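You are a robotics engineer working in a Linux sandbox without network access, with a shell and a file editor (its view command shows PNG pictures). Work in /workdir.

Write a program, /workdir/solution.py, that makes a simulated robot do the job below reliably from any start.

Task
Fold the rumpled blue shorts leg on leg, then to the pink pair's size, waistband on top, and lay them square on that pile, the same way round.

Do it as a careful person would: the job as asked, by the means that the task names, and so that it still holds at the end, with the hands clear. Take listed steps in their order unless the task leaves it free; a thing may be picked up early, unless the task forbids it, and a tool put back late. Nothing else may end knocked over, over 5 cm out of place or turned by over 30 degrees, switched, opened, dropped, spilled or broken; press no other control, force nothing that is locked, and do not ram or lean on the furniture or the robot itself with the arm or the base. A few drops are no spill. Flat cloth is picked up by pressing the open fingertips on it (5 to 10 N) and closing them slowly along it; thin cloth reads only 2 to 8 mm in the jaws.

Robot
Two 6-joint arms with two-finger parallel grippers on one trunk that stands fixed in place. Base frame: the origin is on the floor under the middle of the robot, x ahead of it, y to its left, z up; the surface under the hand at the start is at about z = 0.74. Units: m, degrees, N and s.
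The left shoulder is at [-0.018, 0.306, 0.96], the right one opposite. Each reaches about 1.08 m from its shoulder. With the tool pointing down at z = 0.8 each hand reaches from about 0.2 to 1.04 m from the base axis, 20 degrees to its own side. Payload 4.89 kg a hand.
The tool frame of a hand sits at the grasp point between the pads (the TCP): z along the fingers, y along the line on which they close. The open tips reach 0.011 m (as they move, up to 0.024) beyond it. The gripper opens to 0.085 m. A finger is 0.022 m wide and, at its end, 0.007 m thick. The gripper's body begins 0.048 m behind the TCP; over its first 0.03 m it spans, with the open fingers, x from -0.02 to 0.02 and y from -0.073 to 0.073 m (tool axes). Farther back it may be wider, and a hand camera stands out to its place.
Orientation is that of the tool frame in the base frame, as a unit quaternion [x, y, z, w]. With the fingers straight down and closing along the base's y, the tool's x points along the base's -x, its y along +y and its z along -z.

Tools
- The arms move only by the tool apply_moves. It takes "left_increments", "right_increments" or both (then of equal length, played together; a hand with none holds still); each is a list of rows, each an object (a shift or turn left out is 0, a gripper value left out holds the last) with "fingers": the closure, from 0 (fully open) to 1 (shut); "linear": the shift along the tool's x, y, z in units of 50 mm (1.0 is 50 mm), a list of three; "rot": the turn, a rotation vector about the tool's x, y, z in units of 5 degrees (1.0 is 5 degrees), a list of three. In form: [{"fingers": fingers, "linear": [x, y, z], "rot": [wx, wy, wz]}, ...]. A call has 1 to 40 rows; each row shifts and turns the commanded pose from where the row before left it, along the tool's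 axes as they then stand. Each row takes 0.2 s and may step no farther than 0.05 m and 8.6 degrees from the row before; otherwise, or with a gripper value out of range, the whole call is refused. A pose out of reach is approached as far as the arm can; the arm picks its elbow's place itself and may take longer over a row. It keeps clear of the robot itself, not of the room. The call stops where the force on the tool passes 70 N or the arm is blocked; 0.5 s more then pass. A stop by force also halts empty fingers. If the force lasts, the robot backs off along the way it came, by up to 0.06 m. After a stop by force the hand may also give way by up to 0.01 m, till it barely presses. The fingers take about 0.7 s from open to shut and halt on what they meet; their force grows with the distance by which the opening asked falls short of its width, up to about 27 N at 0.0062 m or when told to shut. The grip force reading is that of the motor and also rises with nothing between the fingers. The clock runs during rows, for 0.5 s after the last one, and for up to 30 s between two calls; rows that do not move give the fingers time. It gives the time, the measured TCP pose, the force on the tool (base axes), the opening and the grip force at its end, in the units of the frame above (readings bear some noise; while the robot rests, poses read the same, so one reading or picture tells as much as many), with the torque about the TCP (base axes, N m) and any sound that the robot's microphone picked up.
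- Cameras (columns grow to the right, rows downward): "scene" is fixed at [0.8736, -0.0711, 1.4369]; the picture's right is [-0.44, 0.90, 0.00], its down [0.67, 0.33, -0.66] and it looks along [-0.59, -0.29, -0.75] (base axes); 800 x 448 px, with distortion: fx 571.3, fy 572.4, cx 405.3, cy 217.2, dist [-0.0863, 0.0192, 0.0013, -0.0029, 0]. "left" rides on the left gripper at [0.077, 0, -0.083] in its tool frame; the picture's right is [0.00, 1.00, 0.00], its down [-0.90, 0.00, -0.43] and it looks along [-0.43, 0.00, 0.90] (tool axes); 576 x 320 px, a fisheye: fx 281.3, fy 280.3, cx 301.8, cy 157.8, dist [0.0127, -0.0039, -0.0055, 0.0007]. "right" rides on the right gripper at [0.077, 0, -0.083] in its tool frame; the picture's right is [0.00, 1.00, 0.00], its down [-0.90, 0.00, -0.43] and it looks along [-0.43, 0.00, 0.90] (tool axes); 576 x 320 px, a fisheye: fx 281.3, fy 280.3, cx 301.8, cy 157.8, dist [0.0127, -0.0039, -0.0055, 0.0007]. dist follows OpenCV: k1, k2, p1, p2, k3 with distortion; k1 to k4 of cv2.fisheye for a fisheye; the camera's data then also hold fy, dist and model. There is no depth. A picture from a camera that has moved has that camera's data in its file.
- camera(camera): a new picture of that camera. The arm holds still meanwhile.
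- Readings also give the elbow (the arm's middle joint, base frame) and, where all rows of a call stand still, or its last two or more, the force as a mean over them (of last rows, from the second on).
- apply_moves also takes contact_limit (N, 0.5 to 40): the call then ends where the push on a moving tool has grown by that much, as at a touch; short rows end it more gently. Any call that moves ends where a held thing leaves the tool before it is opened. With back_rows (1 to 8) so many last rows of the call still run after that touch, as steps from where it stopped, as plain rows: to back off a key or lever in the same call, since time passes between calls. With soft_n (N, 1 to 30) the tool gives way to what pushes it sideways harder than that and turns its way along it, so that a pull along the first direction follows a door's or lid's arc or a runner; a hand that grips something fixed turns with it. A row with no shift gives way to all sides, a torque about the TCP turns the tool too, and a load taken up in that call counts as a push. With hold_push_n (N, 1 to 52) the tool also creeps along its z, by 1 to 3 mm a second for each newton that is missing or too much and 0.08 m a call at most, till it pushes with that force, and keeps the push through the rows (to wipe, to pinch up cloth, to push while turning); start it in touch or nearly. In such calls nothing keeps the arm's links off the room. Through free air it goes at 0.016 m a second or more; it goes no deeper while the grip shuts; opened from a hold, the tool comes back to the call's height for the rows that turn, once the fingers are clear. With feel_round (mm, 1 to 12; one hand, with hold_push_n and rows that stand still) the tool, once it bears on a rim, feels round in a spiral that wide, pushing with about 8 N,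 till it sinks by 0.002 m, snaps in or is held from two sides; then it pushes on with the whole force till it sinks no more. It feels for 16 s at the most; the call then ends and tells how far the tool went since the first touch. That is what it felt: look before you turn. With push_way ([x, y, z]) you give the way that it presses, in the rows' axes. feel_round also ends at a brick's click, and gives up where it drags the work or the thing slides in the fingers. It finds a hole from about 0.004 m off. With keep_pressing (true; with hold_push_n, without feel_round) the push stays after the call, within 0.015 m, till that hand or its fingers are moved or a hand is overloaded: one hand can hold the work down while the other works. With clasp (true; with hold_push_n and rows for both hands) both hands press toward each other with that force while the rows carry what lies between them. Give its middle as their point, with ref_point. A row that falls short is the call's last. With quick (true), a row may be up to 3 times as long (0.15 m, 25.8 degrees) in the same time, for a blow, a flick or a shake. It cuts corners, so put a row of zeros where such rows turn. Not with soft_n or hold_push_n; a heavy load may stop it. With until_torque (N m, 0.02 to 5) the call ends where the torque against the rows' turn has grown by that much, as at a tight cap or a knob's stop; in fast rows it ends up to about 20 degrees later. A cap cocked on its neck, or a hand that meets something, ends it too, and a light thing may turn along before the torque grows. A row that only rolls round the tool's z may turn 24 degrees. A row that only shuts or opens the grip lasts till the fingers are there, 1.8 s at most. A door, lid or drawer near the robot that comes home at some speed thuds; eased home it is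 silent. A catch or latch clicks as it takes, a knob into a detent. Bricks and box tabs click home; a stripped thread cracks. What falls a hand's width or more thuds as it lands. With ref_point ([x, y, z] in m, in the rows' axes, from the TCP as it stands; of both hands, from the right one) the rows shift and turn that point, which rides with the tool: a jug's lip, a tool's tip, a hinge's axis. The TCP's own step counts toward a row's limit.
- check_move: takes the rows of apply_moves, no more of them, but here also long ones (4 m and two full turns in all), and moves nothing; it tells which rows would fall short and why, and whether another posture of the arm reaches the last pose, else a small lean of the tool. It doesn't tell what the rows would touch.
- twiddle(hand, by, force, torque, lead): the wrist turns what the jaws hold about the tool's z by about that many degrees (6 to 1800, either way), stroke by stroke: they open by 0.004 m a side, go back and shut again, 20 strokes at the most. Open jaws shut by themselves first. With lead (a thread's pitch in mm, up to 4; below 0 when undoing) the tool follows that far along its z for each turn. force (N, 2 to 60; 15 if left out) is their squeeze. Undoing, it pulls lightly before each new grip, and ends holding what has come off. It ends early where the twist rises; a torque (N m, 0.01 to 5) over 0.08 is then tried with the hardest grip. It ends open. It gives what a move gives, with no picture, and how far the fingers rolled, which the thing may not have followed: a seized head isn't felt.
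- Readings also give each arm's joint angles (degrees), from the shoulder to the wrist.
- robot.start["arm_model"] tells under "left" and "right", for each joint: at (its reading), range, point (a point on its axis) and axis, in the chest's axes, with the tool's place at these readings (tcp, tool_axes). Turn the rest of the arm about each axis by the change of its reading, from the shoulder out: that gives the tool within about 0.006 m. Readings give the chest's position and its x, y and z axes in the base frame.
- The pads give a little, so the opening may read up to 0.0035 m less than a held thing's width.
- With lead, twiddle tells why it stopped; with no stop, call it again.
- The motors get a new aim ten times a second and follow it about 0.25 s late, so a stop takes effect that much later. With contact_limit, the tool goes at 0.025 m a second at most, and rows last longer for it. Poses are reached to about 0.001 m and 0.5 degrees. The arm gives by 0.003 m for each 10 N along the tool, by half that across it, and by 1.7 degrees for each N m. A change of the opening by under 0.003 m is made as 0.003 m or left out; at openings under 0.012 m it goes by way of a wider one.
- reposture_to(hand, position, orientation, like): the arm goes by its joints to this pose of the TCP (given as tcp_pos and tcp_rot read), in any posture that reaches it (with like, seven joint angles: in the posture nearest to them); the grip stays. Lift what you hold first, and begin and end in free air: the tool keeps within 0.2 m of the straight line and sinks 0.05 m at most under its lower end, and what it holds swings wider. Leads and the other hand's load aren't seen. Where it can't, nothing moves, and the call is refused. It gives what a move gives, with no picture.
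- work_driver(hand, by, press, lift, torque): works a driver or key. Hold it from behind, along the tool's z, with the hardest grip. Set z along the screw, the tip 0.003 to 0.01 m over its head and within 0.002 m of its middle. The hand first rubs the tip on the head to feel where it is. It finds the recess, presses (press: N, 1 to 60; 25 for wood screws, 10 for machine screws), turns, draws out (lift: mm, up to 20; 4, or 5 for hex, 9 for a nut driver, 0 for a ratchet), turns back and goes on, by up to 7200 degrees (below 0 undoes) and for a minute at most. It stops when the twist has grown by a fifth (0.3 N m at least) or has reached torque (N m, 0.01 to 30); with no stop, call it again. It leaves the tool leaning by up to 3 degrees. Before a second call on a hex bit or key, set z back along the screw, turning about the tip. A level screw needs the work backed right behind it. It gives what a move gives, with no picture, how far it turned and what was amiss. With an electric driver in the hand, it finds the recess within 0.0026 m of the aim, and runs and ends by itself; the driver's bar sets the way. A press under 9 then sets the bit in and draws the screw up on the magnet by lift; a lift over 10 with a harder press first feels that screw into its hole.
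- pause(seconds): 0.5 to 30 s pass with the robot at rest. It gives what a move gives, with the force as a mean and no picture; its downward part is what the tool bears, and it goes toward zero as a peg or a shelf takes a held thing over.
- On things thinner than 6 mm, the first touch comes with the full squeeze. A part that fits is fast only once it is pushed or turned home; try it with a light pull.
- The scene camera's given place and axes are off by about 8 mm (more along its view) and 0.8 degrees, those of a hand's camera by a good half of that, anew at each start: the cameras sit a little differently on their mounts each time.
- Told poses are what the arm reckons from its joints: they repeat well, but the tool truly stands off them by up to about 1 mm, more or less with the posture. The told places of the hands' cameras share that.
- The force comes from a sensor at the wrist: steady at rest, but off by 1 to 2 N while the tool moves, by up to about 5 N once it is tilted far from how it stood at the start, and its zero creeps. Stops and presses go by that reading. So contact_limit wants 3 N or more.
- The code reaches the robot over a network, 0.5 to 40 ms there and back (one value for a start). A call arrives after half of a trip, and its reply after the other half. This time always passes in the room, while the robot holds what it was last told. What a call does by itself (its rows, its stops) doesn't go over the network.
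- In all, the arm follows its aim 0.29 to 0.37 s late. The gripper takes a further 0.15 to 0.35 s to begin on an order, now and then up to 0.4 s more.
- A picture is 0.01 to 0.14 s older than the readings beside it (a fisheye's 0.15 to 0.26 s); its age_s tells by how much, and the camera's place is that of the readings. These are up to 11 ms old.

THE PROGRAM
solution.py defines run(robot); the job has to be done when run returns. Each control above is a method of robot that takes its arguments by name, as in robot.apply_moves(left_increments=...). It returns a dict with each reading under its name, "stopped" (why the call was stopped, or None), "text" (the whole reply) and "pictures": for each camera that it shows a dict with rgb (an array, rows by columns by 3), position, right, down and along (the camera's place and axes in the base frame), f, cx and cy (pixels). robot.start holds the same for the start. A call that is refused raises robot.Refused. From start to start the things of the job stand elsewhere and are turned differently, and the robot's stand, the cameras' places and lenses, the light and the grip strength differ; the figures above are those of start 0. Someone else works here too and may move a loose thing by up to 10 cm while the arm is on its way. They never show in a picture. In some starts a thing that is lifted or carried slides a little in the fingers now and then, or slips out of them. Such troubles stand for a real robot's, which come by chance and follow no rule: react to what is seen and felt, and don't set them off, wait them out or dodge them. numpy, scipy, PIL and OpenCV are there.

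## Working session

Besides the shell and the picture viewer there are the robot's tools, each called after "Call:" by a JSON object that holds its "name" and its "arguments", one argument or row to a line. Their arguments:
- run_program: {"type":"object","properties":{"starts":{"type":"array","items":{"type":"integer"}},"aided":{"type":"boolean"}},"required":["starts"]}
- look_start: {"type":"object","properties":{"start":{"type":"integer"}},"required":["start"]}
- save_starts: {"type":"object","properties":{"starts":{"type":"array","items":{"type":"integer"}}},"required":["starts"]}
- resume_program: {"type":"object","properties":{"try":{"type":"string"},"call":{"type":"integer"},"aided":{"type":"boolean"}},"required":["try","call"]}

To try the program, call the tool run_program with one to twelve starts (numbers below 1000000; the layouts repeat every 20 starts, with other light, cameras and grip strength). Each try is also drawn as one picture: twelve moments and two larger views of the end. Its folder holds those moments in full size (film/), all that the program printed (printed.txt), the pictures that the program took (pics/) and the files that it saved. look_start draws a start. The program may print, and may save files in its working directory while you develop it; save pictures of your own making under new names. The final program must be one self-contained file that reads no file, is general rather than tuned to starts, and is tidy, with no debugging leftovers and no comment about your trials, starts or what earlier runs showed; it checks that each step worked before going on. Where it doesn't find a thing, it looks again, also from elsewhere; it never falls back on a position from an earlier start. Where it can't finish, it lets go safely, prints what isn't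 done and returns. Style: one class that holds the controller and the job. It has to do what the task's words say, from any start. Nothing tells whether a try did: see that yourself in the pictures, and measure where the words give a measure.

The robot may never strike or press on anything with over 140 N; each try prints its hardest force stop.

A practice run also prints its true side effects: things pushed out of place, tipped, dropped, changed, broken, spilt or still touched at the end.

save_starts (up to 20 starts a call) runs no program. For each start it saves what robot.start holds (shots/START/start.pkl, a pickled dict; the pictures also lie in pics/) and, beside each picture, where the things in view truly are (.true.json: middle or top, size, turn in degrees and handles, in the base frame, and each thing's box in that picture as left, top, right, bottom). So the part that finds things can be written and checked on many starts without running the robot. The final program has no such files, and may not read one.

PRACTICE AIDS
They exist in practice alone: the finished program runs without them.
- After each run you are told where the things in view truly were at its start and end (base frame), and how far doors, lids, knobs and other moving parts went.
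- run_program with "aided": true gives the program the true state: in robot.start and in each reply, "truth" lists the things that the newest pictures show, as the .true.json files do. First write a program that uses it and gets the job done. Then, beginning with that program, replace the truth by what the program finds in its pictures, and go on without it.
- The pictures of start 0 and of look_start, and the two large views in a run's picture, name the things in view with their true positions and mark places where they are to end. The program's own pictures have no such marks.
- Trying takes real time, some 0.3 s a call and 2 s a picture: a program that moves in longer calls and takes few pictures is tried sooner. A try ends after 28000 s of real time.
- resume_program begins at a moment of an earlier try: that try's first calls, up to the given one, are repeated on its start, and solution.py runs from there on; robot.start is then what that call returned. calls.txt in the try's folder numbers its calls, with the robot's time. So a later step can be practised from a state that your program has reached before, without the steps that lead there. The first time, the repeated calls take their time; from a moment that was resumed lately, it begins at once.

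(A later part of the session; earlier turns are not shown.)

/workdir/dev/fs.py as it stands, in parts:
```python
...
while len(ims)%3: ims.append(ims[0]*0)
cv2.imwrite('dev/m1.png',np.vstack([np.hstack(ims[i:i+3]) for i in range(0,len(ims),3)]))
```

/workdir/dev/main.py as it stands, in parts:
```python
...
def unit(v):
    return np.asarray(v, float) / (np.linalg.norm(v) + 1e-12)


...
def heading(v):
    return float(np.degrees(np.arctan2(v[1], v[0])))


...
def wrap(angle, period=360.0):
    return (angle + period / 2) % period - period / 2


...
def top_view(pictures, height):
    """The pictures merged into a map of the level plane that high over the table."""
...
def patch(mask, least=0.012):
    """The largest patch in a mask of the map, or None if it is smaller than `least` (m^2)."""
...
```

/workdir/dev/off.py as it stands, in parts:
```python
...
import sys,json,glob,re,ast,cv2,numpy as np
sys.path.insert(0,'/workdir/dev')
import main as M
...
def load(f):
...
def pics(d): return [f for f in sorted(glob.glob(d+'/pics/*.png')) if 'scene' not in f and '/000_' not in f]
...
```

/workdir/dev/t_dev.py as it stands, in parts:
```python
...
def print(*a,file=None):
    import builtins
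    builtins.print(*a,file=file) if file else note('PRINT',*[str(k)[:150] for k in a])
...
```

Call:
{"name": "run_program", "arguments": {
  "starts": [2004,2008,2010,2012,2014,2015,2017,2019,2018,2000,2005,2011]
}}

```text
start 2004: the program ran to its end; ended at 179 s after 87 calls; force stops 0; side effects: none; picture: runs/044_start2004/film.png
truly, at the start (base frame, m): blue shorts middle [0.452, -0.114, 0.762], its own corners (two of the hem, then the upper outer ends) [[0.455, -0.133, 0.741], [0.459, -0.019, 0.741], [0.381, -0.149, 0.778], [0.52, -0.036, 0.741]], the middle of its top edge [0.469, -0.052, 0.741], 28% lying open; folded pink shorts middle [0.422, -0.566, 0.764], turned -89.0 degrees; folded grey shorts middle [0.404, -0.581, 0.748], turned -91.0 degrees; orange miniature middle [0.533, 0.307, 0.768], turned -95.0 degrees; white miniature middle [0.469, 0.307, 0.768], turned -84.0 degrees; teal miniature middle [0.405, 0.307, 0.768], turned -86.0 degrees; blue miniature middle [0.533, 0.371, 0.768], turned -87.0 degrees; red miniature middle [0.469, 0.371, 0.768], turned -89.0 degrees; purple miniature middle [0.405, 0.371, 0.768], turned -91.0 degrees
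truly, at the end (base frame, m): blue shorts middle [0.4, -0.539, 0.783], its own corners (two of the hem, then the upper outer ends) [[0.476, -0.681, 0.78], [0.449, -0.714, 0.783], [0.545, -0.59, 0.8], [0.55, -0.562, 0.774]], the middle of its top edge [0.551, -0.418, 0.793], 31% lying open; folded pink shorts middle [0.422, -0.566, 0.764], turned -89.0 degrees; folded grey shorts middle [0.404, -0.581, 0.748], turned -91.0 degrees; red miniature middle [0.469, 0.371, 0.768], turned -89.0 degrees; pink miniature middle [0.469, 0.435, 0.768], turned -94.0 degrees; purple miniature middle [0.405, 0.371, 0.768], turned -91.0 degrees; yellow miniature middle [0.405, 0.435, 0.768], turned -96.0 degrees; blue miniature middle [0.533, 0.371, 0.768], turned -87.0 degrees; white miniature middle [0.469, 0.307, 0.768], turned -84.0 degrees; green miniature middle [0.533, 0.435, 0.768], turned -92.0 degrees; teal miniature middle [0.405, 0.307, 0.768], turned -86.0 degrees; ribboned lid middle [0.302, 0.37, 0.769], turned 0.0 degrees; orange miniature middle [0.533, 0.307, 0.768], turned -95.0 degrees
Done: the blue shorts lie neatly folded on the pile.

start 2008: the program ran to its end; ended at 162 s after 94 calls; force stops 0; side effects: none; picture: runs/044_start2008/film.png
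truly, at the start (base frame, m): blue shorts middle [0.671, -0.003, 0.762], its own corners (two of the hem, then the upper outer ends) [[0.668, -0.022, 0.741], [0.706, 0.085, 0.741], [0.592, -0.015, 0.778], [0.76, 0.051, 0.741]], the middle of its top edge [0.705, 0.051, 0.741], 28% lying open; folded pink shorts middle [0.622, -0.466, 0.764], turned -89.0 degrees; folded grey shorts middle [0.604, -0.481, 0.748], turned -91.0 degrees; teal miniature middle [0.605, 0.407, 0.768], turned -86.0 degrees; white miniature middle [0.669, 0.407, 0.768], turned -84.0 degrees; ribboned lid middle [0.502, 0.47, 0.769], turned 0.0 degrees; purple miniature middle [0.605, 0.471, 0.768], turned -91.0 degrees; orange miniature middle [0.733, 0.407, 0.768], turned -95.0 degrees; red miniature middle [0.669, 0.471, 0.768], turned -89.0 degrees; blue miniature middle [0.733, 0.471, 0.768], turned -87.0 degrees; yellow miniature middle [0.605, 0.535, 0.768], turned -96.0 degrees; pink miniature middle [0.669, 0.535, 0.768], turned -94.0 degrees; green miniature middle [0.733, 0.535, 0.768], turned -92.0 degrees
truly, at the end (base frame, m): blue shorts middle [0.671, -0.003, 0.762], its own corners (two of the hem, then the upper outer ends) [[0.668, -0.022, 0.741], [0.706, 0.085, 0.741], [0.592, -0.015, 0.778], [0.76, 0.051, 0.741]], the middle of its top edge [0.705, 0.051, 0.741], 28% lying open
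Setback: a hand fell short of its goal
While letting go: a hand fell short of its goal
While letting go: a hand fell short of its goal
While letting go: a hand fell short of its goal
Setback: a hand fell short of its goal
While letting go: a hand fell short of its goal
While letting go: a hand fell short of its goal
While letting go: a hand fell short of its goal
While letting go: a hand fell short of its goal
While letting go: a hand fell short of its goal
Setback: a hand fell short of its goal
While letting go: a hand fell short of its goal
While letting go: a hand fell short of its goal
While letting go: a hand fell short of its goal
While letting go: a hand fell short of its goal
While letting go: a hand fell short of its goal
Setback: a hand fell short of its goal
Setback: a hand fell short of its goal
While letting go: a hand fell short of its goal
While letting go: a hand fell short of its goal
While letting go: a hand fell short of its goal
While letting go: a hand fell short of its goal
While letting go: a hand fell short of its goal
Setback: a hand fell short of its goal
While letting go: a hand fell short of its goal
While letting go: a hand fell short of its goal
While letting go: a hand fell short of its goal
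While letting go: a hand fell short of its goal
While letting go: a hand fell short of its goal
Setback: a hand fell short of its goal
While letting go: a hand fell short of its goal
While letting go: a hand fell short of its goal
While letting go: a hand fell short of its goal
While letting go: a hand fell short of its goal
While letting go: a hand fell short of its goal
Setback: a hand fell short of its goal
While letting go: a hand fell short of its goal
While letting go: a hand fell short of its goal
While letting go: a hand fell short of its goal
While letting go: a hand fell short of its goal
While letting go: a hand fell short of its goal
Not done: the blue shorts do not lie neatly folded on the pile; they were last sought

start 2010: the program ran to its end; ended at 174 s after 84 calls; force stops 0; side effects: none; picture: runs/044_start2010/film.png
truly, at the start (base frame, m): blue shorts middle [0.649, 0.014, 0.762], its own corners (two of the hem, then the upper outer ends) [[0.648, -0.006, 0.741], [0.673, 0.105, 0.741], [0.572, -0.008, 0.778], [0.731, 0.077, 0.741]], the middle of its top edge [0.677, 0.071, 0.741], 28% lying open; orange miniature middle [0.683, 0.457, 0.768], turned -95.0 degrees; white miniature middle [0.619, 0.457, 0.768], turned -84.0 degrees; folded pink shorts middle [0.572, -0.416, 0.764], turned -89.0 degrees; teal miniature middle [0.555, 0.457, 0.768], turned -86.0 degrees; folded grey shorts middle [0.554, -0.431, 0.748], turned -91.0 degrees; blue miniature middle [0.683, 0.521, 0.768], turned -87.0 degrees; red miniature middle [0.619, 0.521, 0.768], turned -89.0 degrees; purple miniature middle [0.555, 0.521, 0.768], turned -91.0 degrees; green miniature middle [0.683, 0.585, 0.768], turned -92.0 degrees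; pink miniature middle [0.619, 0.585, 0.768], turned -94.0 degrees; ribboned lid middle [0.452, 0.52, 0.769], turned 0.0 degrees; yellow miniature middle [0.555, 0.585, 0.768], turned -96.0 degrees
truly, at the end (base frame, m): blue shorts middle [0.558, -0.399, 0.782], its own corners (two of the hem, then the upper outer ends) [[0.633, -0.544, 0.792], [0.628, -0.575, 0.777], [0.696, -0.45, 0.805], [0.712, -0.436, 0.778]], the middle of its top edge [0.706, -0.286, 0.785], 31% lying open; folded pink shorts middle [0.572, -0.416, 0.764], turned -89.0 degrees; ribboned lid middle [0.452, 0.52, 0.769], turned 0.0 degrees; folded grey shorts middle [0.554, -0.431, 0.748], turned -91.0 degrees; purple miniature middle [0.555, 0.521, 0.768], turned -91.0 degrees; yellow miniature middle [0.555, 0.585, 0.768], turned -96.0 degrees; teal miniature middle [0.555, 0.457, 0.768], turned -86.0 degrees; red miniature middle [0.619, 0.521, 0.768], turned -89.0 degrees; pink miniature middle [0.619, 0.585, 0.768], turned -94.0 degrees; white miniature middle [0.619, 0.457, 0.768], turned -84.0 degrees
Done: the blue shorts lie neatly folded on the pile.

start 2012: the program ran to its end; ended at 161 s after 83 calls; force stops 0; side effects: none; picture: runs/044_start2012/film.png
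truly, at the start (base frame, m): blue shorts middle [0.546, 0.003, 0.762], its own corners (two of the hem, then the upper outer ends) [[0.544, -0.017, 0.741], [0.574, 0.093, 0.741], [0.469, -0.016, 0.778], [0.63, 0.063, 0.741]], the middle of its top edge [0.576, 0.059, 0.741], 28% lying open; folded pink shorts middle [0.522, -0.466, 0.764], turned -89.0 degrees; orange miniature middle [0.633, 0.407, 0.768], turned -95.0 degrees; white miniature middle [0.569, 0.407, 0.768], turned -84.0 degrees; folded grey shorts middle [0.504, -0.481, 0.748], turned -91.0 degrees; teal miniature middle [0.505, 0.407, 0.768], turned -86.0 degrees; blue miniature middle [0.633, 0.471, 0.768], turned -87.0 degrees; red miniature middle [0.569, 0.471, 0.768], turned -89.0 degrees; purple miniature middle [0.505, 0.471, 0.768], turned -91.0 degrees; green miniature middle [0.633, 0.535, 0.768], turned -92.0 degrees; pink miniature middle [0.569, 0.535, 0.768], turned -94.0 degrees; yellow miniature middle [0.505, 0.535, 0.768], turned -96.0 degrees; ribboned lid middle [0.402, 0.47, 0.769], turned 0.0 degrees
truly, at the end (base frame, m): blue shorts middle [0.504, -0.443, 0.784], its own corners (two of the hem, then the upper outer ends) [[0.581, -0.592, 0.791], [0.57, -0.62, 0.783], [0.641, -0.492, 0.803], [0.651, -0.474, 0.78]], the middle of its top edge [0.646, -0.321, 0.788], 30% lying open; folded pink shorts middle [0.522, -0.466, 0.764], turned -89.0 degrees; ribboned lid middle [0.402, 0.47, 0.769], turned 0.0 degrees; folded grey shorts middle [0.504, -0.481, 0.748], turned -91.0 degrees; purple miniature middle [0.505, 0.471, 0.768], turned -91.0 degrees; yellow miniature middle [0.505, 0.535, 0.768], turned -96.0 degrees; teal miniature middle [0.505, 0.407, 0.768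], turned -86.0 degrees; red miniature middle [0.569, 0.471, 0.768], turned -89.0 degrees; pink miniature middle [0.569, 0.535, 0.768], turned -94.0 degrees; white miniature middle [0.569, 0.407, 0.768], turned -84.0 degrees; blue miniature middle [0.633, 0.471, 0.768], turned -87.0 degrees; green miniature middle [0.633, 0.535, 0.768], turned -92.0 degrees; orange miniature middle [0.633, 0.407, 0.768], turned -95.0 degrees
Done: the blue shorts lie neatly folded on the pile.

start 2014: the program ran to its end; ended at 180 s after 84 calls; force stops 0; side effects: none; picture: runs/044_start2014/film.png
truly, at the start (base frame, m): blue shorts middle [0.497, -0.174, 0.762], its own corners (two of the hem, then the upper outer ends) [[0.489, -0.192, 0.741], [0.556, -0.1, 0.741], [0.418, -0.164, 0.778], [0.598, -0.148, 0.741]], the middle of its top edge [0.546, -0.132, 0.741], 28% lying open; orange miniature middle [0.533, 0.257, 0.768], turned -95.0 degrees; folded pink shorts middle [0.422, -0.616, 0.764], turned -89.0 degrees; white miniature middle [0.469, 0.257, 0.768], turned -84.0 degrees; folded grey shorts middle [0.404, -0.63, 0.748], turned -91.0 degrees; blue miniature middle [0.533, 0.321, 0.768], turned -87.0 degrees; teal miniature middle [0.405, 0.257, 0.768], turned -86.0 degrees; red miniature middle [0.469, 0.321, 0.768], turned -89.0 degrees
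truly, at the end (base frame, m): blue shorts middle [0.407, -0.594, 0.783], its own corners (two of the hem, then the upper outer ends) [[0.482, -0.738, 0.793], [0.479, -0.766, 0.785], [0.542, -0.646, 0.802], [0.558, -0.623, 0.78]], the middle of its top edge [0.548, -0.47, 0.8], 30% lying open; folded pink shorts middle [0.422, -0.616, 0.764], turned -89.0 degrees; folded grey shorts middle [0.404, -0.63, 0.748], turned -91.0 degrees; red miniature middle [0.469, 0.321, 0.768], turned -89.0 degrees; pink miniature middle [0.469, 0.385, 0.768], turned -94.0 degrees; purple miniature middle [0.405, 0.321, 0.768], turned -91.0 degrees; yellow miniature middle [0.405, 0.385, 0.768], turned -96.0 degrees; blue miniature middle [0.533, 0.321, 0.768], turned -87.0 degrees; white miniature middle [0.469, 0.257, 0.768], turned -84.0 degrees; green miniature middle [0.533, 0.385, 0.768], turned -92.0 degrees; teal miniature middle [0.405, 0.257, 0.768], turned -86.0 degrees; ribboned lid middle [0.302, 0.32, 0.769], turned 0.0 degrees; orange miniature middle [0.533, 0.257, 0.768], turned -95.0 degrees
Done: the blue shorts lie neatly folded on the pile.

start 2015: the program ran to its end; ended at 175 s after 84 calls; force stops 0; side effects: none; picture: runs/044_start2015/film.png
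truly, at the start (base frame, m): blue shorts middle [0.621, 0.007, 0.762], its own corners (two of the hem, then the upper outer ends) [[0.615, -0.012, 0.741], [0.667, 0.09, 0.741], [0.541, 0.005, 0.778], [0.716, 0.048, 0.741]], the middle of its top edge [0.662, 0.056, 0.741], 28% lying open; folded pink shorts middle [0.522, -0.466, 0.764], turned -89.0 degrees; folded grey shorts middle [0.504, -0.481, 0.748], turned -91.0 degrees; white miniature middle [0.569, 0.407, 0.768], turned -84.0 degrees; teal miniature middle [0.505, 0.407, 0.768], turned -86.0 degrees; orange miniature middle [0.633, 0.407, 0.768], turned -95.0 degrees; red miniature middle [0.569, 0.471, 0.768], turned -89.0 degrees; purple miniature middle [0.505, 0.471, 0.768], turned -91.0 degrees
truly, at the end (base frame, m): blue shorts middle [0.504, -0.446, 0.783], its own corners (two of the hem, then the upper outer ends) [[0.571, -0.591, 0.79], [0.566, -0.625, 0.784], [0.642, -0.504, 0.806], [0.653, -0.483, 0.778]], the middle of its top edge [0.656, -0.326, 0.795], 31% lying open; folded pink shorts middle [0.522, -0.466, 0.764], turned -89.0 degrees; ribboned lid middle [0.402, 0.47, 0.769], turned 0.0 degrees; folded grey shorts middle [0.504, -0.481, 0.748], turned -91.0 degrees; purple miniature middle [0.505, 0.471, 0.768], turned -91.0 degrees; yellow miniature middle [0.505, 0.535, 0.768], turned -96.0 degrees; teal miniature middle [0.505, 0.407, 0.768], turned -86.0 degrees; red miniature middle [0.569, 0.471, 0.768], turned -89.0 degrees; pink miniature middle [0.569, 0.535, 0.768], turned -94.0 degrees; white miniature middle [0.569, 0.407, 0.768], turned -84.0 degrees; blue miniature middle [0.633, 0.471, 0.768], turned -87.0 degrees; green miniature middle [0.633, 0.535, 0.768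], turned -92.0 degrees; orange miniature middle [0.633, 0.407, 0.768], turned -95.0 degrees
Done: the blue shorts lie neatly folded on the pile.

start 2017: the program ran to its end; ended at 474 s after 207 calls; force stops 0; side effects: none; picture: runs/044_start2017/film.png
truly, at the start (base frame, m): blue shorts middle [0.411, -0.087, 0.762], its own corners (two of the hem, then the upper outer ends) [[0.409, -0.107, 0.741], [0.439, 0.003, 0.741], [0.334, -0.106, 0.778], [0.495, -0.027, 0.741]], the middle of its top edge [0.441, -0.031, 0.741], 28% lying open; folded pink shorts middle [0.422, -0.566, 0.764], turned -89.0 degrees; folded grey shorts middle [0.404, -0.581, 0.748], turned -91.0 degrees; orange miniature middle [0.533, 0.307, 0.768], turned -95.0 degrees; white miniature middle [0.469, 0.307, 0.768], turned -84.0 degrees; blue miniature middle [0.533, 0.371, 0.768], turned -87.0 degrees; teal miniature middle [0.405, 0.307, 0.768], turned -86.0 degrees; red miniature middle [0.469, 0.371, 0.768], turned -89.0 degrees; purple miniature middle [0.405, 0.371, 0.768], turned -91.0 degrees; green miniature middle [0.533, 0.435, 0.768], turned -92.0 degrees
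truly, at the end (base frame, m): blue shorts middle [0.408, -0.544, 0.783], its own corners (two of the hem, then the upper outer ends) [[0.448, -0.704, 0.782], [0.489, -0.688, 0.786], [0.567, -0.585, 0.767], [0.557, -0.584, 0.8]], the middle of its top edge [0.558, -0.413, 0.802], 30% lying open; folded pink shorts middle [0.422, -0.566, 0.764], turned -89.0 degrees; red miniature middle [0.469, 0.371, 0.768], turned -89.0 degrees; pink miniature middle [0.469, 0.435, 0.768], turned -94.0 degrees; folded grey shorts middle [0.404, -0.581, 0.748], turned -91.0 degrees; purple miniature middle [0.405, 0.371, 0.768], turned -91.0 degrees; yellow miniature middle [0.405, 0.435, 0.768], turned -96.0 degrees; blue miniature middle [0.533, 0.371, 0.768], turned -87.0 degrees; green miniature middle [0.533, 0.435, 0.768], turned -92.0 degrees; white miniature middle [0.469, 0.307, 0.768], turned -84.0 degrees; teal miniature middle [0.405, 0.307, 0.768], turned -86.0 degrees; orange miniature middle [0.533, 0.307, 0.768], turned -95.0 degrees; ribboned lid middle [0.302, 0.37, 0.769], turned 0.0 degrees
Done: the blue shorts lie neatly folded on the pile.

start 2019: the program ran to its end; ended at 323 s after 163 calls; force stops 0; side effects: none; picture: runs/044_start2019/film.png
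truly, at the start (base frame, m): blue shorts middle [0.498, -0.163, 0.762], its own corners (two of the hem, then the upper outer ends) [[0.497, -0.183, 0.741], [0.522, -0.072, 0.741], [0.421, -0.185, 0.778], [0.58, -0.1, 0.741]], the middle of its top edge [0.526, -0.106, 0.741], 28% lying open; folded pink shorts middle [0.472, -0.666, 0.764], turned -89.0 degrees; folded grey shorts middle [0.454, -0.681, 0.748], turned -91.0 degrees; orange miniature middle [0.583, 0.207, 0.768], turned -95.0 degrees; white miniature middle [0.519, 0.207, 0.768], turned -84.0 degrees; teal miniature middle [0.455, 0.207, 0.768], turned -86.0 degrees; blue miniature middle [0.583, 0.271, 0.768], turned -87.0 degrees; red miniature middle [0.519, 0.271, 0.768], turned -89.0 degrees; purple miniature middle [0.455, 0.271, 0.768], turned -91.0 degrees
truly, at the end (base frame, m): blue shorts middle [0.451, -0.645, 0.783], its own corners (two of the hem, then the upper outer ends) [[0.533, -0.778, 0.785], [0.512, -0.807, 0.786], [0.594, -0.697, 0.809], [0.587, -0.687, 0.773]], the middle of its top edge [0.607, -0.535, 0.783], 30% lying open; folded pink shorts middle [0.471, -0.666, 0.764], turned -90.0 degrees; folded grey shorts middle [0.453, -0.667, 0.748], turned -92.0 degrees; purple miniature middle [0.455, 0.271, 0.768], turned -91.0 degrees; yellow miniature middle [0.455, 0.335, 0.768], turned -96.0 degrees; ribboned lid middle [0.352, 0.27, 0.769], turned 0.0 degrees; red miniature middle [0.519, 0.271, 0.768], turned -89.0 degrees; pink miniature middle [0.519, 0.335, 0.768], turned -94.0 degrees; teal miniature middle [0.455, 0.207, 0.768], turned -86.0 degrees; white miniature middle [0.519, 0.207, 0.768], turned -84.0 degrees; blue miniature middle [0.583, 0.271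, 0.768], turned -87.0 degrees; green miniature middle [0.583, 0.335, 0.768], turned -92.0 degrees; orange miniature middle [0.583, 0.207, 0.768], turned -95.0 degrees
Done: the blue shorts lie neatly folded on the pile.

start 2018: the program ran to its end; ended at 1263 s after 668 calls; force stops 0; side effects: shorts pile was pushed out of place; picture: runs/044_start2018/film.png
truly, at the start (base frame, m): blue shorts middle [0.738, 0.023, 0.762], its own corners (two of the hem, then the upper outer ends) [[0.735, 0.004, 0.741], [0.773, 0.111, 0.741], [0.659, 0.011, 0.778], [0.827, 0.077, 0.741]], the middle of its top edge [0.773, 0.077, 0.741], 28% lying open; ribboned lid middle [0.602, 0.47, 0.769], turned 0.0 degrees; teal miniature middle [0.705, 0.407, 0.768], turned -86.0 degrees; folded pink shorts middle [0.722, -0.466, 0.764], turned -89.0 degrees; folded grey shorts middle [0.704, -0.481, 0.748], turned -91.0 degrees; purple miniature middle [0.705, 0.471, 0.768], turned -91.0 degrees; white miniature middle [0.769, 0.407, 0.768], turned -84.0 degrees; red miniature middle [0.769, 0.471, 0.768], turned -89.0 degrees; yellow miniature middle [0.705, 0.535, 0.768], turned -96.0 degrees; orange miniature middle [0.833, 0.407, 0.768], turned -95.0 degrees; pink miniature middle [0.769, 0.535, 0.768], turned -94.0 degrees
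truly, at the end (base frame, m): blue shorts middle [0.717, -0.276, 0.783], its own corners (two of the hem, then the upper outer ends) [[0.782, -0.418, 0.787], [0.77, -0.445, 0.781], [0.854, -0.33, 0.803], [0.865, -0.314, 0.78]], the middle of its top edge [0.867, -0.181, 0.783], 29% lying open; folded pink shorts middle [0.734, -0.298, 0.764], turned -90.0 degrees; folded grey shorts middle [0.717, -0.297, 0.748], turned -91.0 degrees
Setback: a hand fell short of its goal
Setback: a hand fell short of its goal
Setback: a hand fell short of its goal
Setback: a hand fell short of its goal
Setback: a hand fell short of its goal
Setback: a hand fell short of its goal
Setback: a hand fell short of its goal
Setback: a hand fell short of its goal
Not done: the blue shorts do not lie neatly folded on the pile; they were last on the pile
Not done: the pile is not back in its place.

start 2000: the program ran to its end; ended at 454 s after 213 calls; force stops 0; side effects: none; picture: runs/044_start2000/film.png
truly, at the start (base frame, m): blue shorts middle [0.58, -0.301, 0.762], its own corners (two of the hem, then the upper outer ends) [[0.577, -0.32, 0.741], [0.613, -0.212, 0.741], [0.501, -0.314, 0.778], [0.668, -0.245, 0.741]], the middle of its top edge [0.614, -0.246, 0.741], 28% lying open; teal miniature middle [0.505, 0.107, 0.768], turned -86.0 degrees; white miniature middle [0.569, 0.107, 0.768], turned -84.0 degrees; folded pink shorts middle [0.522, -0.766, 0.764], turned -89.0 degrees; ribboned lid middle [0.402, 0.17, 0.769], turned 0.0 degrees; folded grey shorts middle [0.504, -0.78, 0.748], turned -91.0 degrees; orange miniature middle [0.633, 0.107, 0.768], turned -95.0 degrees; purple miniature middle [0.505, 0.171, 0.768], turned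 -91.0 degrees; red miniature middle [0.569, 0.171, 0.768], turned -89.0 degrees; blue miniature middle [0.633, 0.171, 0.768], turned -87.0 degrees; yellow miniature middle [0.505, 0.235, 0.768], turned -96.0 degrees; pink miniature middle [0.569, 0.235, 0.768], turned -94.0 degrees
truly, at the end (base frame, m): blue shorts middle [0.506, -0.749, 0.783], its own corners (two of the hem, then the upper outer ends) [[0.584, -0.917, 0.776], [0.552, -0.909, 0.774], [0.637, -0.815, 0.787], [0.66, -0.773, 0.78]], the middle of its top edge [0.649, -0.636, 0.802], 30% lying open; folded pink shorts middle [0.519, -0.767, 0.764], turned -90.0 degrees; folded grey shorts middle [0.504, -0.765, 0.748], turned -91.0 degrees; yellow miniature middle [0.505, 0.235, 0.768], turned -96.0 degrees; ribboned lid middle [0.402, 0.17, 0.769], turned 0.0 degrees; pink miniature middle [0.569, 0.235, 0.768], turned -94.0 degrees; purple miniature middle [0.505, 0.171, 0.768], turned -91.0 degrees; red miniature middle [0.569, 0.171, 0.768], turned -89.0 degrees; green miniature middle [0.633, 0.235, 0.768], turned -92.0 degrees
Done: the blue shorts lie neatly folded on the pile.

start 2005: the program ran to its end; ended at 204 s after 101 calls; force stops 0; side effects: none; picture: runs/044_start2005/film.png
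truly, at the start (base frame, m): blue shorts middle [0.63, -0.298, 0.762], its own corners (two of the hem, then the upper outer ends) [[0.623, -0.317, 0.741], [0.678, -0.217, 0.741], [0.55, -0.298, 0.778], [0.726, -0.259, 0.741]], the middle of its top edge [0.672, -0.25, 0.741], 28% lying open; teal miniature middle [0.555, 0.157, 0.768], turned -86.0 degrees; white miniature middle [0.619, 0.157, 0.768], turned -84.0 degrees; folded pink shorts middle [0.572, -0.716, 0.764], turned -89.0 degrees; orange miniature middle [0.683, 0.157, 0.768], turned -95.0 degrees; folded grey shorts middle [0.554, -0.73, 0.748], turned -91.0 degrees; purple miniature middle [0.555, 0.221, 0.768], turned -91.0 degrees; red miniature middle [0.619, 0.221, 0.768], turned -89.0 degrees; ribboned lid middle [0.452, 0.22, 0.769], turned 0.0 degrees; blue miniature middle [0.683, 0.221, 0.768], turned -87.0 degrees; yellow miniature middle [0.555, 0.285, 0.768], turned -96.0 degrees; pink miniature middle [0.619, 0.285, 0.768], turned -94.0 degrees; green miniature middle [0.683, 0.285, 0.768], turned -92.0 degrees
truly, at the end (base frame, m): blue shorts middle [0.559, -0.691, 0.784], its own corners (two of the hem, then the upper outer ends) [[0.575, -0.828, 0.777], [0.631, -0.862, 0.783], [0.715, -0.729, 0.784], [0.684, -0.728, 0.791]], the middle of its top edge [0.698, -0.559, 0.794], 30% lying open; folded pink shorts middle [0.57, -0.714, 0.764], turned -90.0 degrees; ribboned lid middle [0.452, 0.22, 0.769], turned 0.0 degrees; folded grey shorts middle [0.552, -0.715, 0.748], turned -92.0 degrees; yellow miniature middle [0.555, 0.285, 0.768], turned -96.0 degrees; purple miniature middle [0.555, 0.221, 0.768], turned -91.0 degrees; pink miniature middle [0.619, 0.285, 0.768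], turned -94.0 degrees; teal miniature middle [0.555, 0.157, 0.768], turned -86.0 degrees; red miniature middle [0.619, 0.221, 0.768], turned -89.0 degrees
Done: the blue shorts lie neatly folded on the pile.

start 2011: the program ran to its end; ended at 3079 s after 1460 calls; force stops 0; side effects: none; picture: runs/044_start2011/film.png
truly, at the start (base frame, m): blue shorts middle [0.576, -0.175, 0.762], its own corners (two of the hem, then the upper outer ends) [[0.568, -0.193, 0.741], [0.632, -0.099, 0.741], [0.497, -0.167, 0.778], [0.676, -0.146, 0.741]], the middle of its top edge [0.624, -0.132, 0.741], 28% lying open; folded pink shorts middle [0.572, -0.666, 0.764], turned -89.0 degrees; folded grey shorts middle [0.554, -0.681, 0.748], turned -91.0 degrees; teal miniature middle [0.555, 0.207, 0.768], turned -86.0 degrees; white miniature middle [0.619, 0.207, 0.768], turned -84.0 degrees; orange miniature middle [0.683, 0.207, 0.768], turned -95.0 degrees; purple miniature middle [0.555, 0.271, 0.768], turned -91.0 degrees; red miniature middle [0.619, 0.271, 0.768], turned -89.0 degrees; ribboned lid middle [0.452, 0.27, 0.769], turned 0.0 degrees; blue miniature middle [0.683, 0.271, 0.768], turned -87.0 degrees; yellow miniature middle [0.555, 0.335, 0.768], turned -96.0 degrees; pink miniature middle [0.619, 0.335, 0.768], turned -94.0 degrees
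truly, at the end (base frame, m): blue shorts middle [0.563, -0.647, 0.784], its own corners (two of the hem, then the upper outer ends) [[0.623, -0.776, 0.796], [0.593, -0.798, 0.785], [0.704, -0.723, 0.792], [0.719, -0.658, 0.761]], the middle of its top edge [0.726, -0.555, 0.8], 31% lying open; folded pink shorts middle [0.572, -0.664, 0.764], turned -90.0 degrees; ribboned lid middle [0.452, 0.27, 0.769], turned 0.0 degrees; folded grey shorts middle [0.554, -0.666, 0.748], turned -92.0 degrees; purple miniature middle [0.555, 0.271, 0.768], turned -91.0 degrees; yellow miniature middle [0.555, 0.335, 0.768], turned -96.0 degrees; teal miniature middle [0.555, 0.207, 0.768], turned -86.0 degrees; red miniature middle [0.619, 0.271, 0.768], turned -89.0 degrees; pink miniature middle [0.619, 0.335, 0.768], turned -94.0 degrees; white miniature middle [0.619, 0.207, 0.768], turned -84.0 degrees
Setback: a pinch caught too little cloth
Setback: a pinch caught too little cloth
Setback: stopped in row 3 (right hand): the held thing left the tool; the commanded pose is now the measured one
Not done: the blue shorts do not lie neatly folded on the pile; they were last left untidy on the pile
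```

```bash
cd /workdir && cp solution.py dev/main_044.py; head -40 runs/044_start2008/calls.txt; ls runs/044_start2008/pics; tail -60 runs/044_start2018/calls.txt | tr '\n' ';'
```

```text
1 1.3 s apply_moves
2 2.3 s pause
3 2.3 s camera
4 2.3 s camera
5 4.2 s apply_moves
6 5.2 s pause
7 5.3 s camera
8 5.3 s camera
9 7.1 s apply_moves
10 8.1 s pause
11 8.1 s camera
12 8.2 s camera
13 15.1 s apply_moves
14 16.1 s pause
15 16.1 s camera
16 16.2 s camera
17 22.6 s apply_moves
18 24.9 s apply_moves
19 26.5 s apply_moves
20 27.3 s apply_moves
21 28.9 s apply_moves
22 29.8 s apply_moves
23 31.3 s apply_moves
24 32.2 s apply_moves
25 35.5 s apply_moves
26 40.8 s apply_moves
27 42.2 s apply_moves
28 43.7 s apply_moves
29 44.6 s apply_moves
30 46.0 s apply_moves
31 46.8 s apply_moves
32 48.4 s apply_moves
33 49.2 s apply_moves
34 50.7 s apply_moves
35 51.5 s apply_moves
36 53.0 s apply_moves
37 58.0 s apply_moves
38 59.3 s apply_moves
39 60.8 s apply_moves
40 61.6 s apply_moves
000_left.json
000_left.png
000_right.json
000_right.png
000_scene.json
000_scene.png
003_left.json
003_left.png
004_right.json
004_right.png
008_left.json
008_left.png
009_right.json
009_right.png
012_left.json
012_left.png
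013_right.json
013_right.png
017_left.json
017_left.png
018_right.json
018_right.png
609 1188.0 s apply_moves;610 1190.2 s apply_moves;611 1191.4 s apply_moves;612 1194.7 s apply_moves;613 1196.2 s apply_moves;614 1197.2 s pause;615 1197.2 s camera;616 1200.2 s apply_moves;617 1201.2 s pause;618 1201.2 s camera;619 1201.2 s camera;620 1203.4 s apply_moves;621 1204.5 s pause;622 1204.5 s camera;623 1204.5 s camera;624 1207.9 s apply_moves;625 1208.9 s pause;626 1208.9 s camera;627 1209.0 s camera;628 1212.2 s apply_moves;629 1214.4 s apply_moves;630 1215.9 s apply_moves;631 1218.6 s apply_moves;632 1220.0 s apply_moves;633 1221.0 s pause;634 1221.0 s camera;635 1224.8 s apply_moves;636 1225.8 s pause;637 1225.8 s camera;638 1225.8 s camera;639 1228.0 s apply_moves;640 1229.0 s pause;641 1229.0 s camera;642 1229.0 s camera;643 1231.8 s apply_moves;644 1232.8 s pause;645 1232.8 s camera;646 1232.8 s camera;647 1235.4 s apply_moves;648 1237.7 s apply_moves;649 1239.8 s apply_moves;650 1243.1 s apply_moves;651 1244.5 s apply_moves;652 1245.5 s pause;653 1245.5 s camera;654 1248.5 s apply_moves;655 1249.5 s pause;656 1249.5 s camera;657 1249.5 s camera;658 1252.8 s apply_moves;659 1253.8 s pause;660 1253.9 s camera;661 1253.9 s camera;662 1257.0 s apply_moves;663 1258.0 s pause;664 1258.0 s camera;665 1258.0 s camera;666 1260.4 s apply_moves;667 1261.8 s apply_moves;668 1263.1 s apply_moves;
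```

View /workdir/runs/044_start2008/film.png

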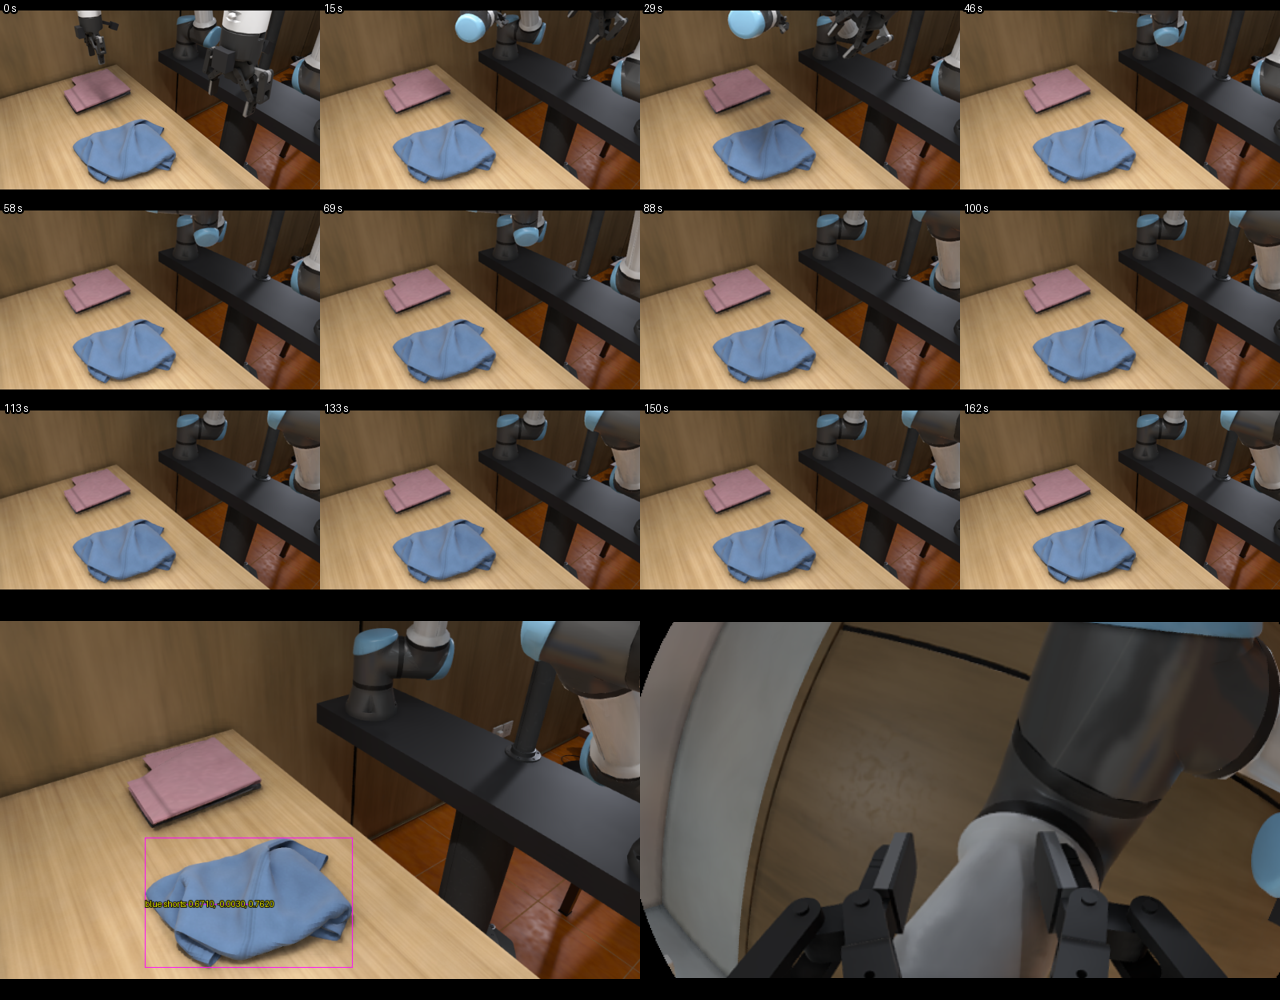

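View /workdir/runs/044_start2018/film.png

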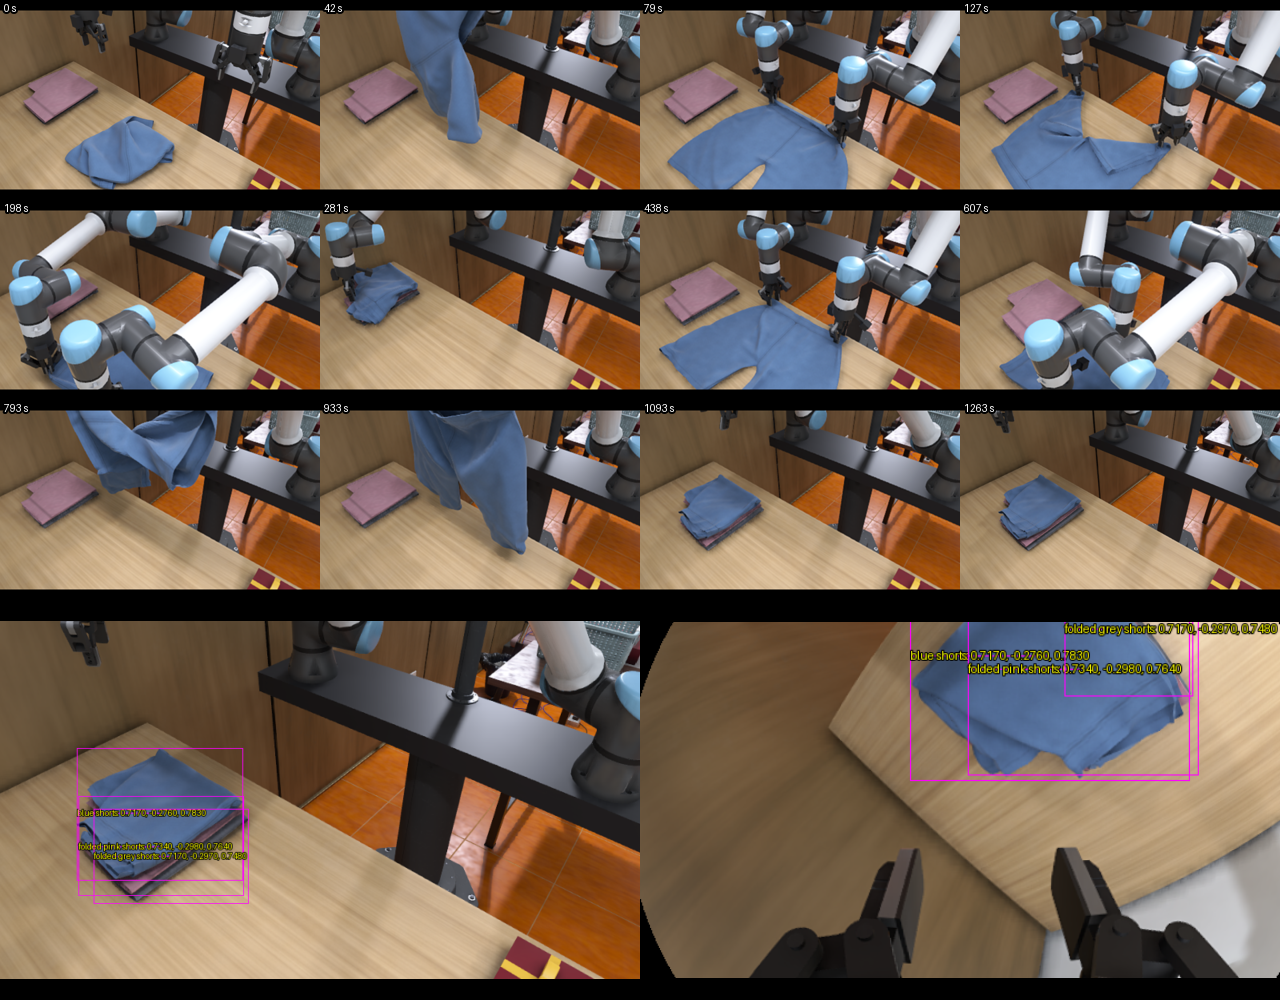

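```bash
cd /workdir && cat > /tmp/a.py <<'E'
import sys,os;sys.path.insert(0,'/workdir/dev')
import off
from off import *
np.set_printoptions(precision=3,suppress=True,linewidth=160)
off.mounts=lambda d:{h:np.zeros(7) for h in M.HANDS}
def pose(f):
    p=NS(**json.load(open(f[:-4]+'.json')))
    told=np.column_stack([p.right,p.down,p.along])
    C=np.array([[0,-.9,-.43],[1,0,0],[0,-.43,.9]]);C/=np.linalg.norm(C,axis=0)
    R=told@C.T;tip=np.array(p.position)-R@M.CAMERA
    _,_,z,w=Rot.from_matrix(R*[-1,1,-1]).as_quat()
    return np.array([*tip,M.wrap(2*M.heading((w,z))),*M.unit(R[:2,2])*np.degrees(np.arccos(min(-R[2,2],1)))])
P=pics('runs/044_start2008')
for f in P: print(f[-14:],pose(f))
v=M.top_view([load(f) for f in P[:2]],.02)
for c in 'blue','pink':
    s=M.patch(getattr(v,c));print(c,s and (s.centre,s.area,s.points.min(0),s.points.max(0)))
ims=[]
for i in (0,2,4):
    v=M.top_view([load(f) for f in P[i:i+2]],.02);s=M.patch(v.pink);print(i,s and (s.centre,s.area))
    im=np.clip(v.rgb,0,255).astype(np.uint8);im2=im.copy();im2[v.pink]=(0,255,0)
    ims.append(np.hstack([im[::-1,::-1,::-1],im2[::-1,::-1,::-1]]))
    m=(np.abs(M.GRID-[.60,-.44]).max(-1)<.08)&v.seen
    if m.any(): print('pile colour',np.percentile(v.cold[m],[5,50,95]),np.percentile(v.magenta[m],[5,50,95]))
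cv2.imwrite('dev/m1.png',cv2.resize(np.vstack(ims),None,fx=.7,fy=.7))
P=pics('runs/044_start2018')
for f in P[-66:-36]: print(f[-14:],pose(f))
E
python3 /tmp/a.py; sed -n 505,560p runs/044_start2018/calls.txt | tr '\n' ';'
```

```text
s/003_left.png [  0.566   0.229   1.158   0.05  -15.004   0.055]
/004_right.png [  0.567  -0.131   1.157   0.045 -14.985  -0.069]
s/008_left.png [ 0.747  0.229  1.159 -0.166 -9.952 -1.369]
/009_right.png [ 0.747 -0.131  1.156  0.128 -5.214  4.034]
s/012_left.png [  0.566   0.479   1.16    0.12  -14.73    0.29 ]
/013_right.png [  0.567   0.119   1.156  -0.073 -10.542   4.426]
s/017_left.png [  0.344   0.179   1.159  -0.063  -7.059 -32.191]
/018_right.png [  0.343  -0.181   1.156   0.359 -69.987 -54.977]
blue (array([ 0.67 , -0.022]), 0.062164, array([ 0.506, -0.144]), array([0.828, 0.134]))
pink None
0 None
pile colour [0.095 0.118 0.134] [0.26  0.291 0.321]
2 None
pile colour [-0.235  0.118  0.135] [0.275 0.304 0.359]
4 (array([0.648, 0.691]), 0.012752)
pile colour [0.109 0.126 0.142] [0.253 0.28  0.308]
s/513_left.png [  0.792   0.269   1.159  89.883  -0.219 -14.863]
/514_right.png [  0.791  -0.184   1.156 -89.805  -0.072  15.107]
s/529_left.png [  0.791   0.269   1.158  89.976  -0.265 -15.095]
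/530_right.png [  0.791  -0.184   1.156 -89.857  -0.083  14.751]
s/544_left.png [  0.789   0.269   1.158  89.849   0.252 -14.984]
/545_right.png [  0.791  -0.185   1.157 -90.012  -0.024  15.188]
/548_right.png [  0.767  -0.393   1.117  -0.107 -15.107   0.032]
/557_right.png [ 0.778 -0.228  1.116 -0.186 -9.306  1.434]
s/560_left.png [  0.791   0.27    1.159  90.371   0.04  -15.327]
/561_right.png [  0.791  -0.185   1.156 -89.99   -0.088  15.059]
/574_right.png [ 0.78  -0.226  1.116 -0.29  -8.789  1.569]
s/577_left.png [  0.988   0.074   1.162  -0.162  36.145 -19.733]
/578_right.png [ 0.988 -0.287  1.157  0.011 29.361  6.639]
s/581_left.png [  0.738   0.37    1.156   0.156 -14.825  -0.155]
/582_right.png [ 0.738  0.009  1.156 -0.008  1.555 10.377]
s/586_left.png [  0.736  -0.128   1.159  -0.075   8.125 -18.694]
/587_right.png [  0.738  -0.484   1.159   0.024 -14.344  -8.125]
/594_right.png [ 0.779 -0.225  1.115  0.062 -8.664  1.399]
s/597_left.png [  0.987   0.071   1.158  -0.171  35.989 -19.983]
/598_right.png [ 0.988 -0.288  1.157 -0.12  29.314  6.347]
s/601_left.png [  0.739   0.373   1.16    0.033 -14.995  -0.002]
/602_right.png [ 0.739  0.012  1.156  0.096  1.925 10.354]
s/605_left.png [  0.736  -0.127   1.157  -0.018   8.185 -18.354]
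/606_right.png [  0.737  -0.488   1.158  -0.114 -14.733  -8.006]
/613_right.png [ 0.779 -0.225  1.116 -0.026 -8.741  1.749]
s/616_left.png [  0.988   0.073   1.158   0.089  36.144 -19.527]
/617_right.png [ 0.987 -0.288  1.158  0.009 29.381  6.315]
s/620_left.png [  0.739   0.374   1.159  -0.232 -14.902  -0.142]
/621_right.png [ 0.738  0.012  1.155  0.07   1.719 10.183]
s/624_left.png [  0.738  -0.127   1.158  -0.083   7.881 -18.568]
505 1044.2 s pause;506 1044.2 s camera;507 1044.2 s camera;508 1047.7 s apply_moves;509 1049.3 s apply_moves;510 1050.7 s apply_moves;511 1057.5 s apply_moves;512 1065.4 s apply_moves;513 1069.6 s apply_moves;514 1070.4 s apply_moves;515 1071.8 s apply_moves;516 1073.1 s apply_moves;517 1075.8 s apply_moves;518 1078.6 s apply_moves;519 1079.6 s pause;520 1079.6 s camera;521 1083.2 s apply_moves;522 1084.2 s pause;523 1084.2 s camera;524 1084.3 s camera;525 1087.4 s apply_moves;526 1088.4 s pause;527 1088.4 s camera;528 1088.4 s camera;529 1091.9 s apply_moves;530 1092.9 s pause;531 1092.9 s camera;532 1092.9 s camera;533 1096.1 s apply_moves;534 1098.3 s apply_moves;535 1100.4 s apply_moves;536 1103.0 s apply_moves;537 1104.4 s apply_moves;538 1105.4 s pause;539 1105.4 s camera;540 1108.8 s apply_moves;541 1109.8 s pause;542 1109.8 s camera;543 1109.8 s camera;544 1112.1 s apply_moves;545 1113.1 s pause;546 1113.1 s camera;547 1113.1 s camera;548 1116.3 s apply_moves;549 1117.3 s pause;550 1117.3 s camera;551 1117.3 s camera;552 1120.7 s apply_moves;553 1122.1 s apply_moves;554 1124.2 s apply_moves;555 1126.6 s apply_moves;556 1128.9 s apply_moves;557 1129.9 s pause;558 1129.9 s camera;559 1132.8 s apply_moves;560 1133.8 s pause;
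```

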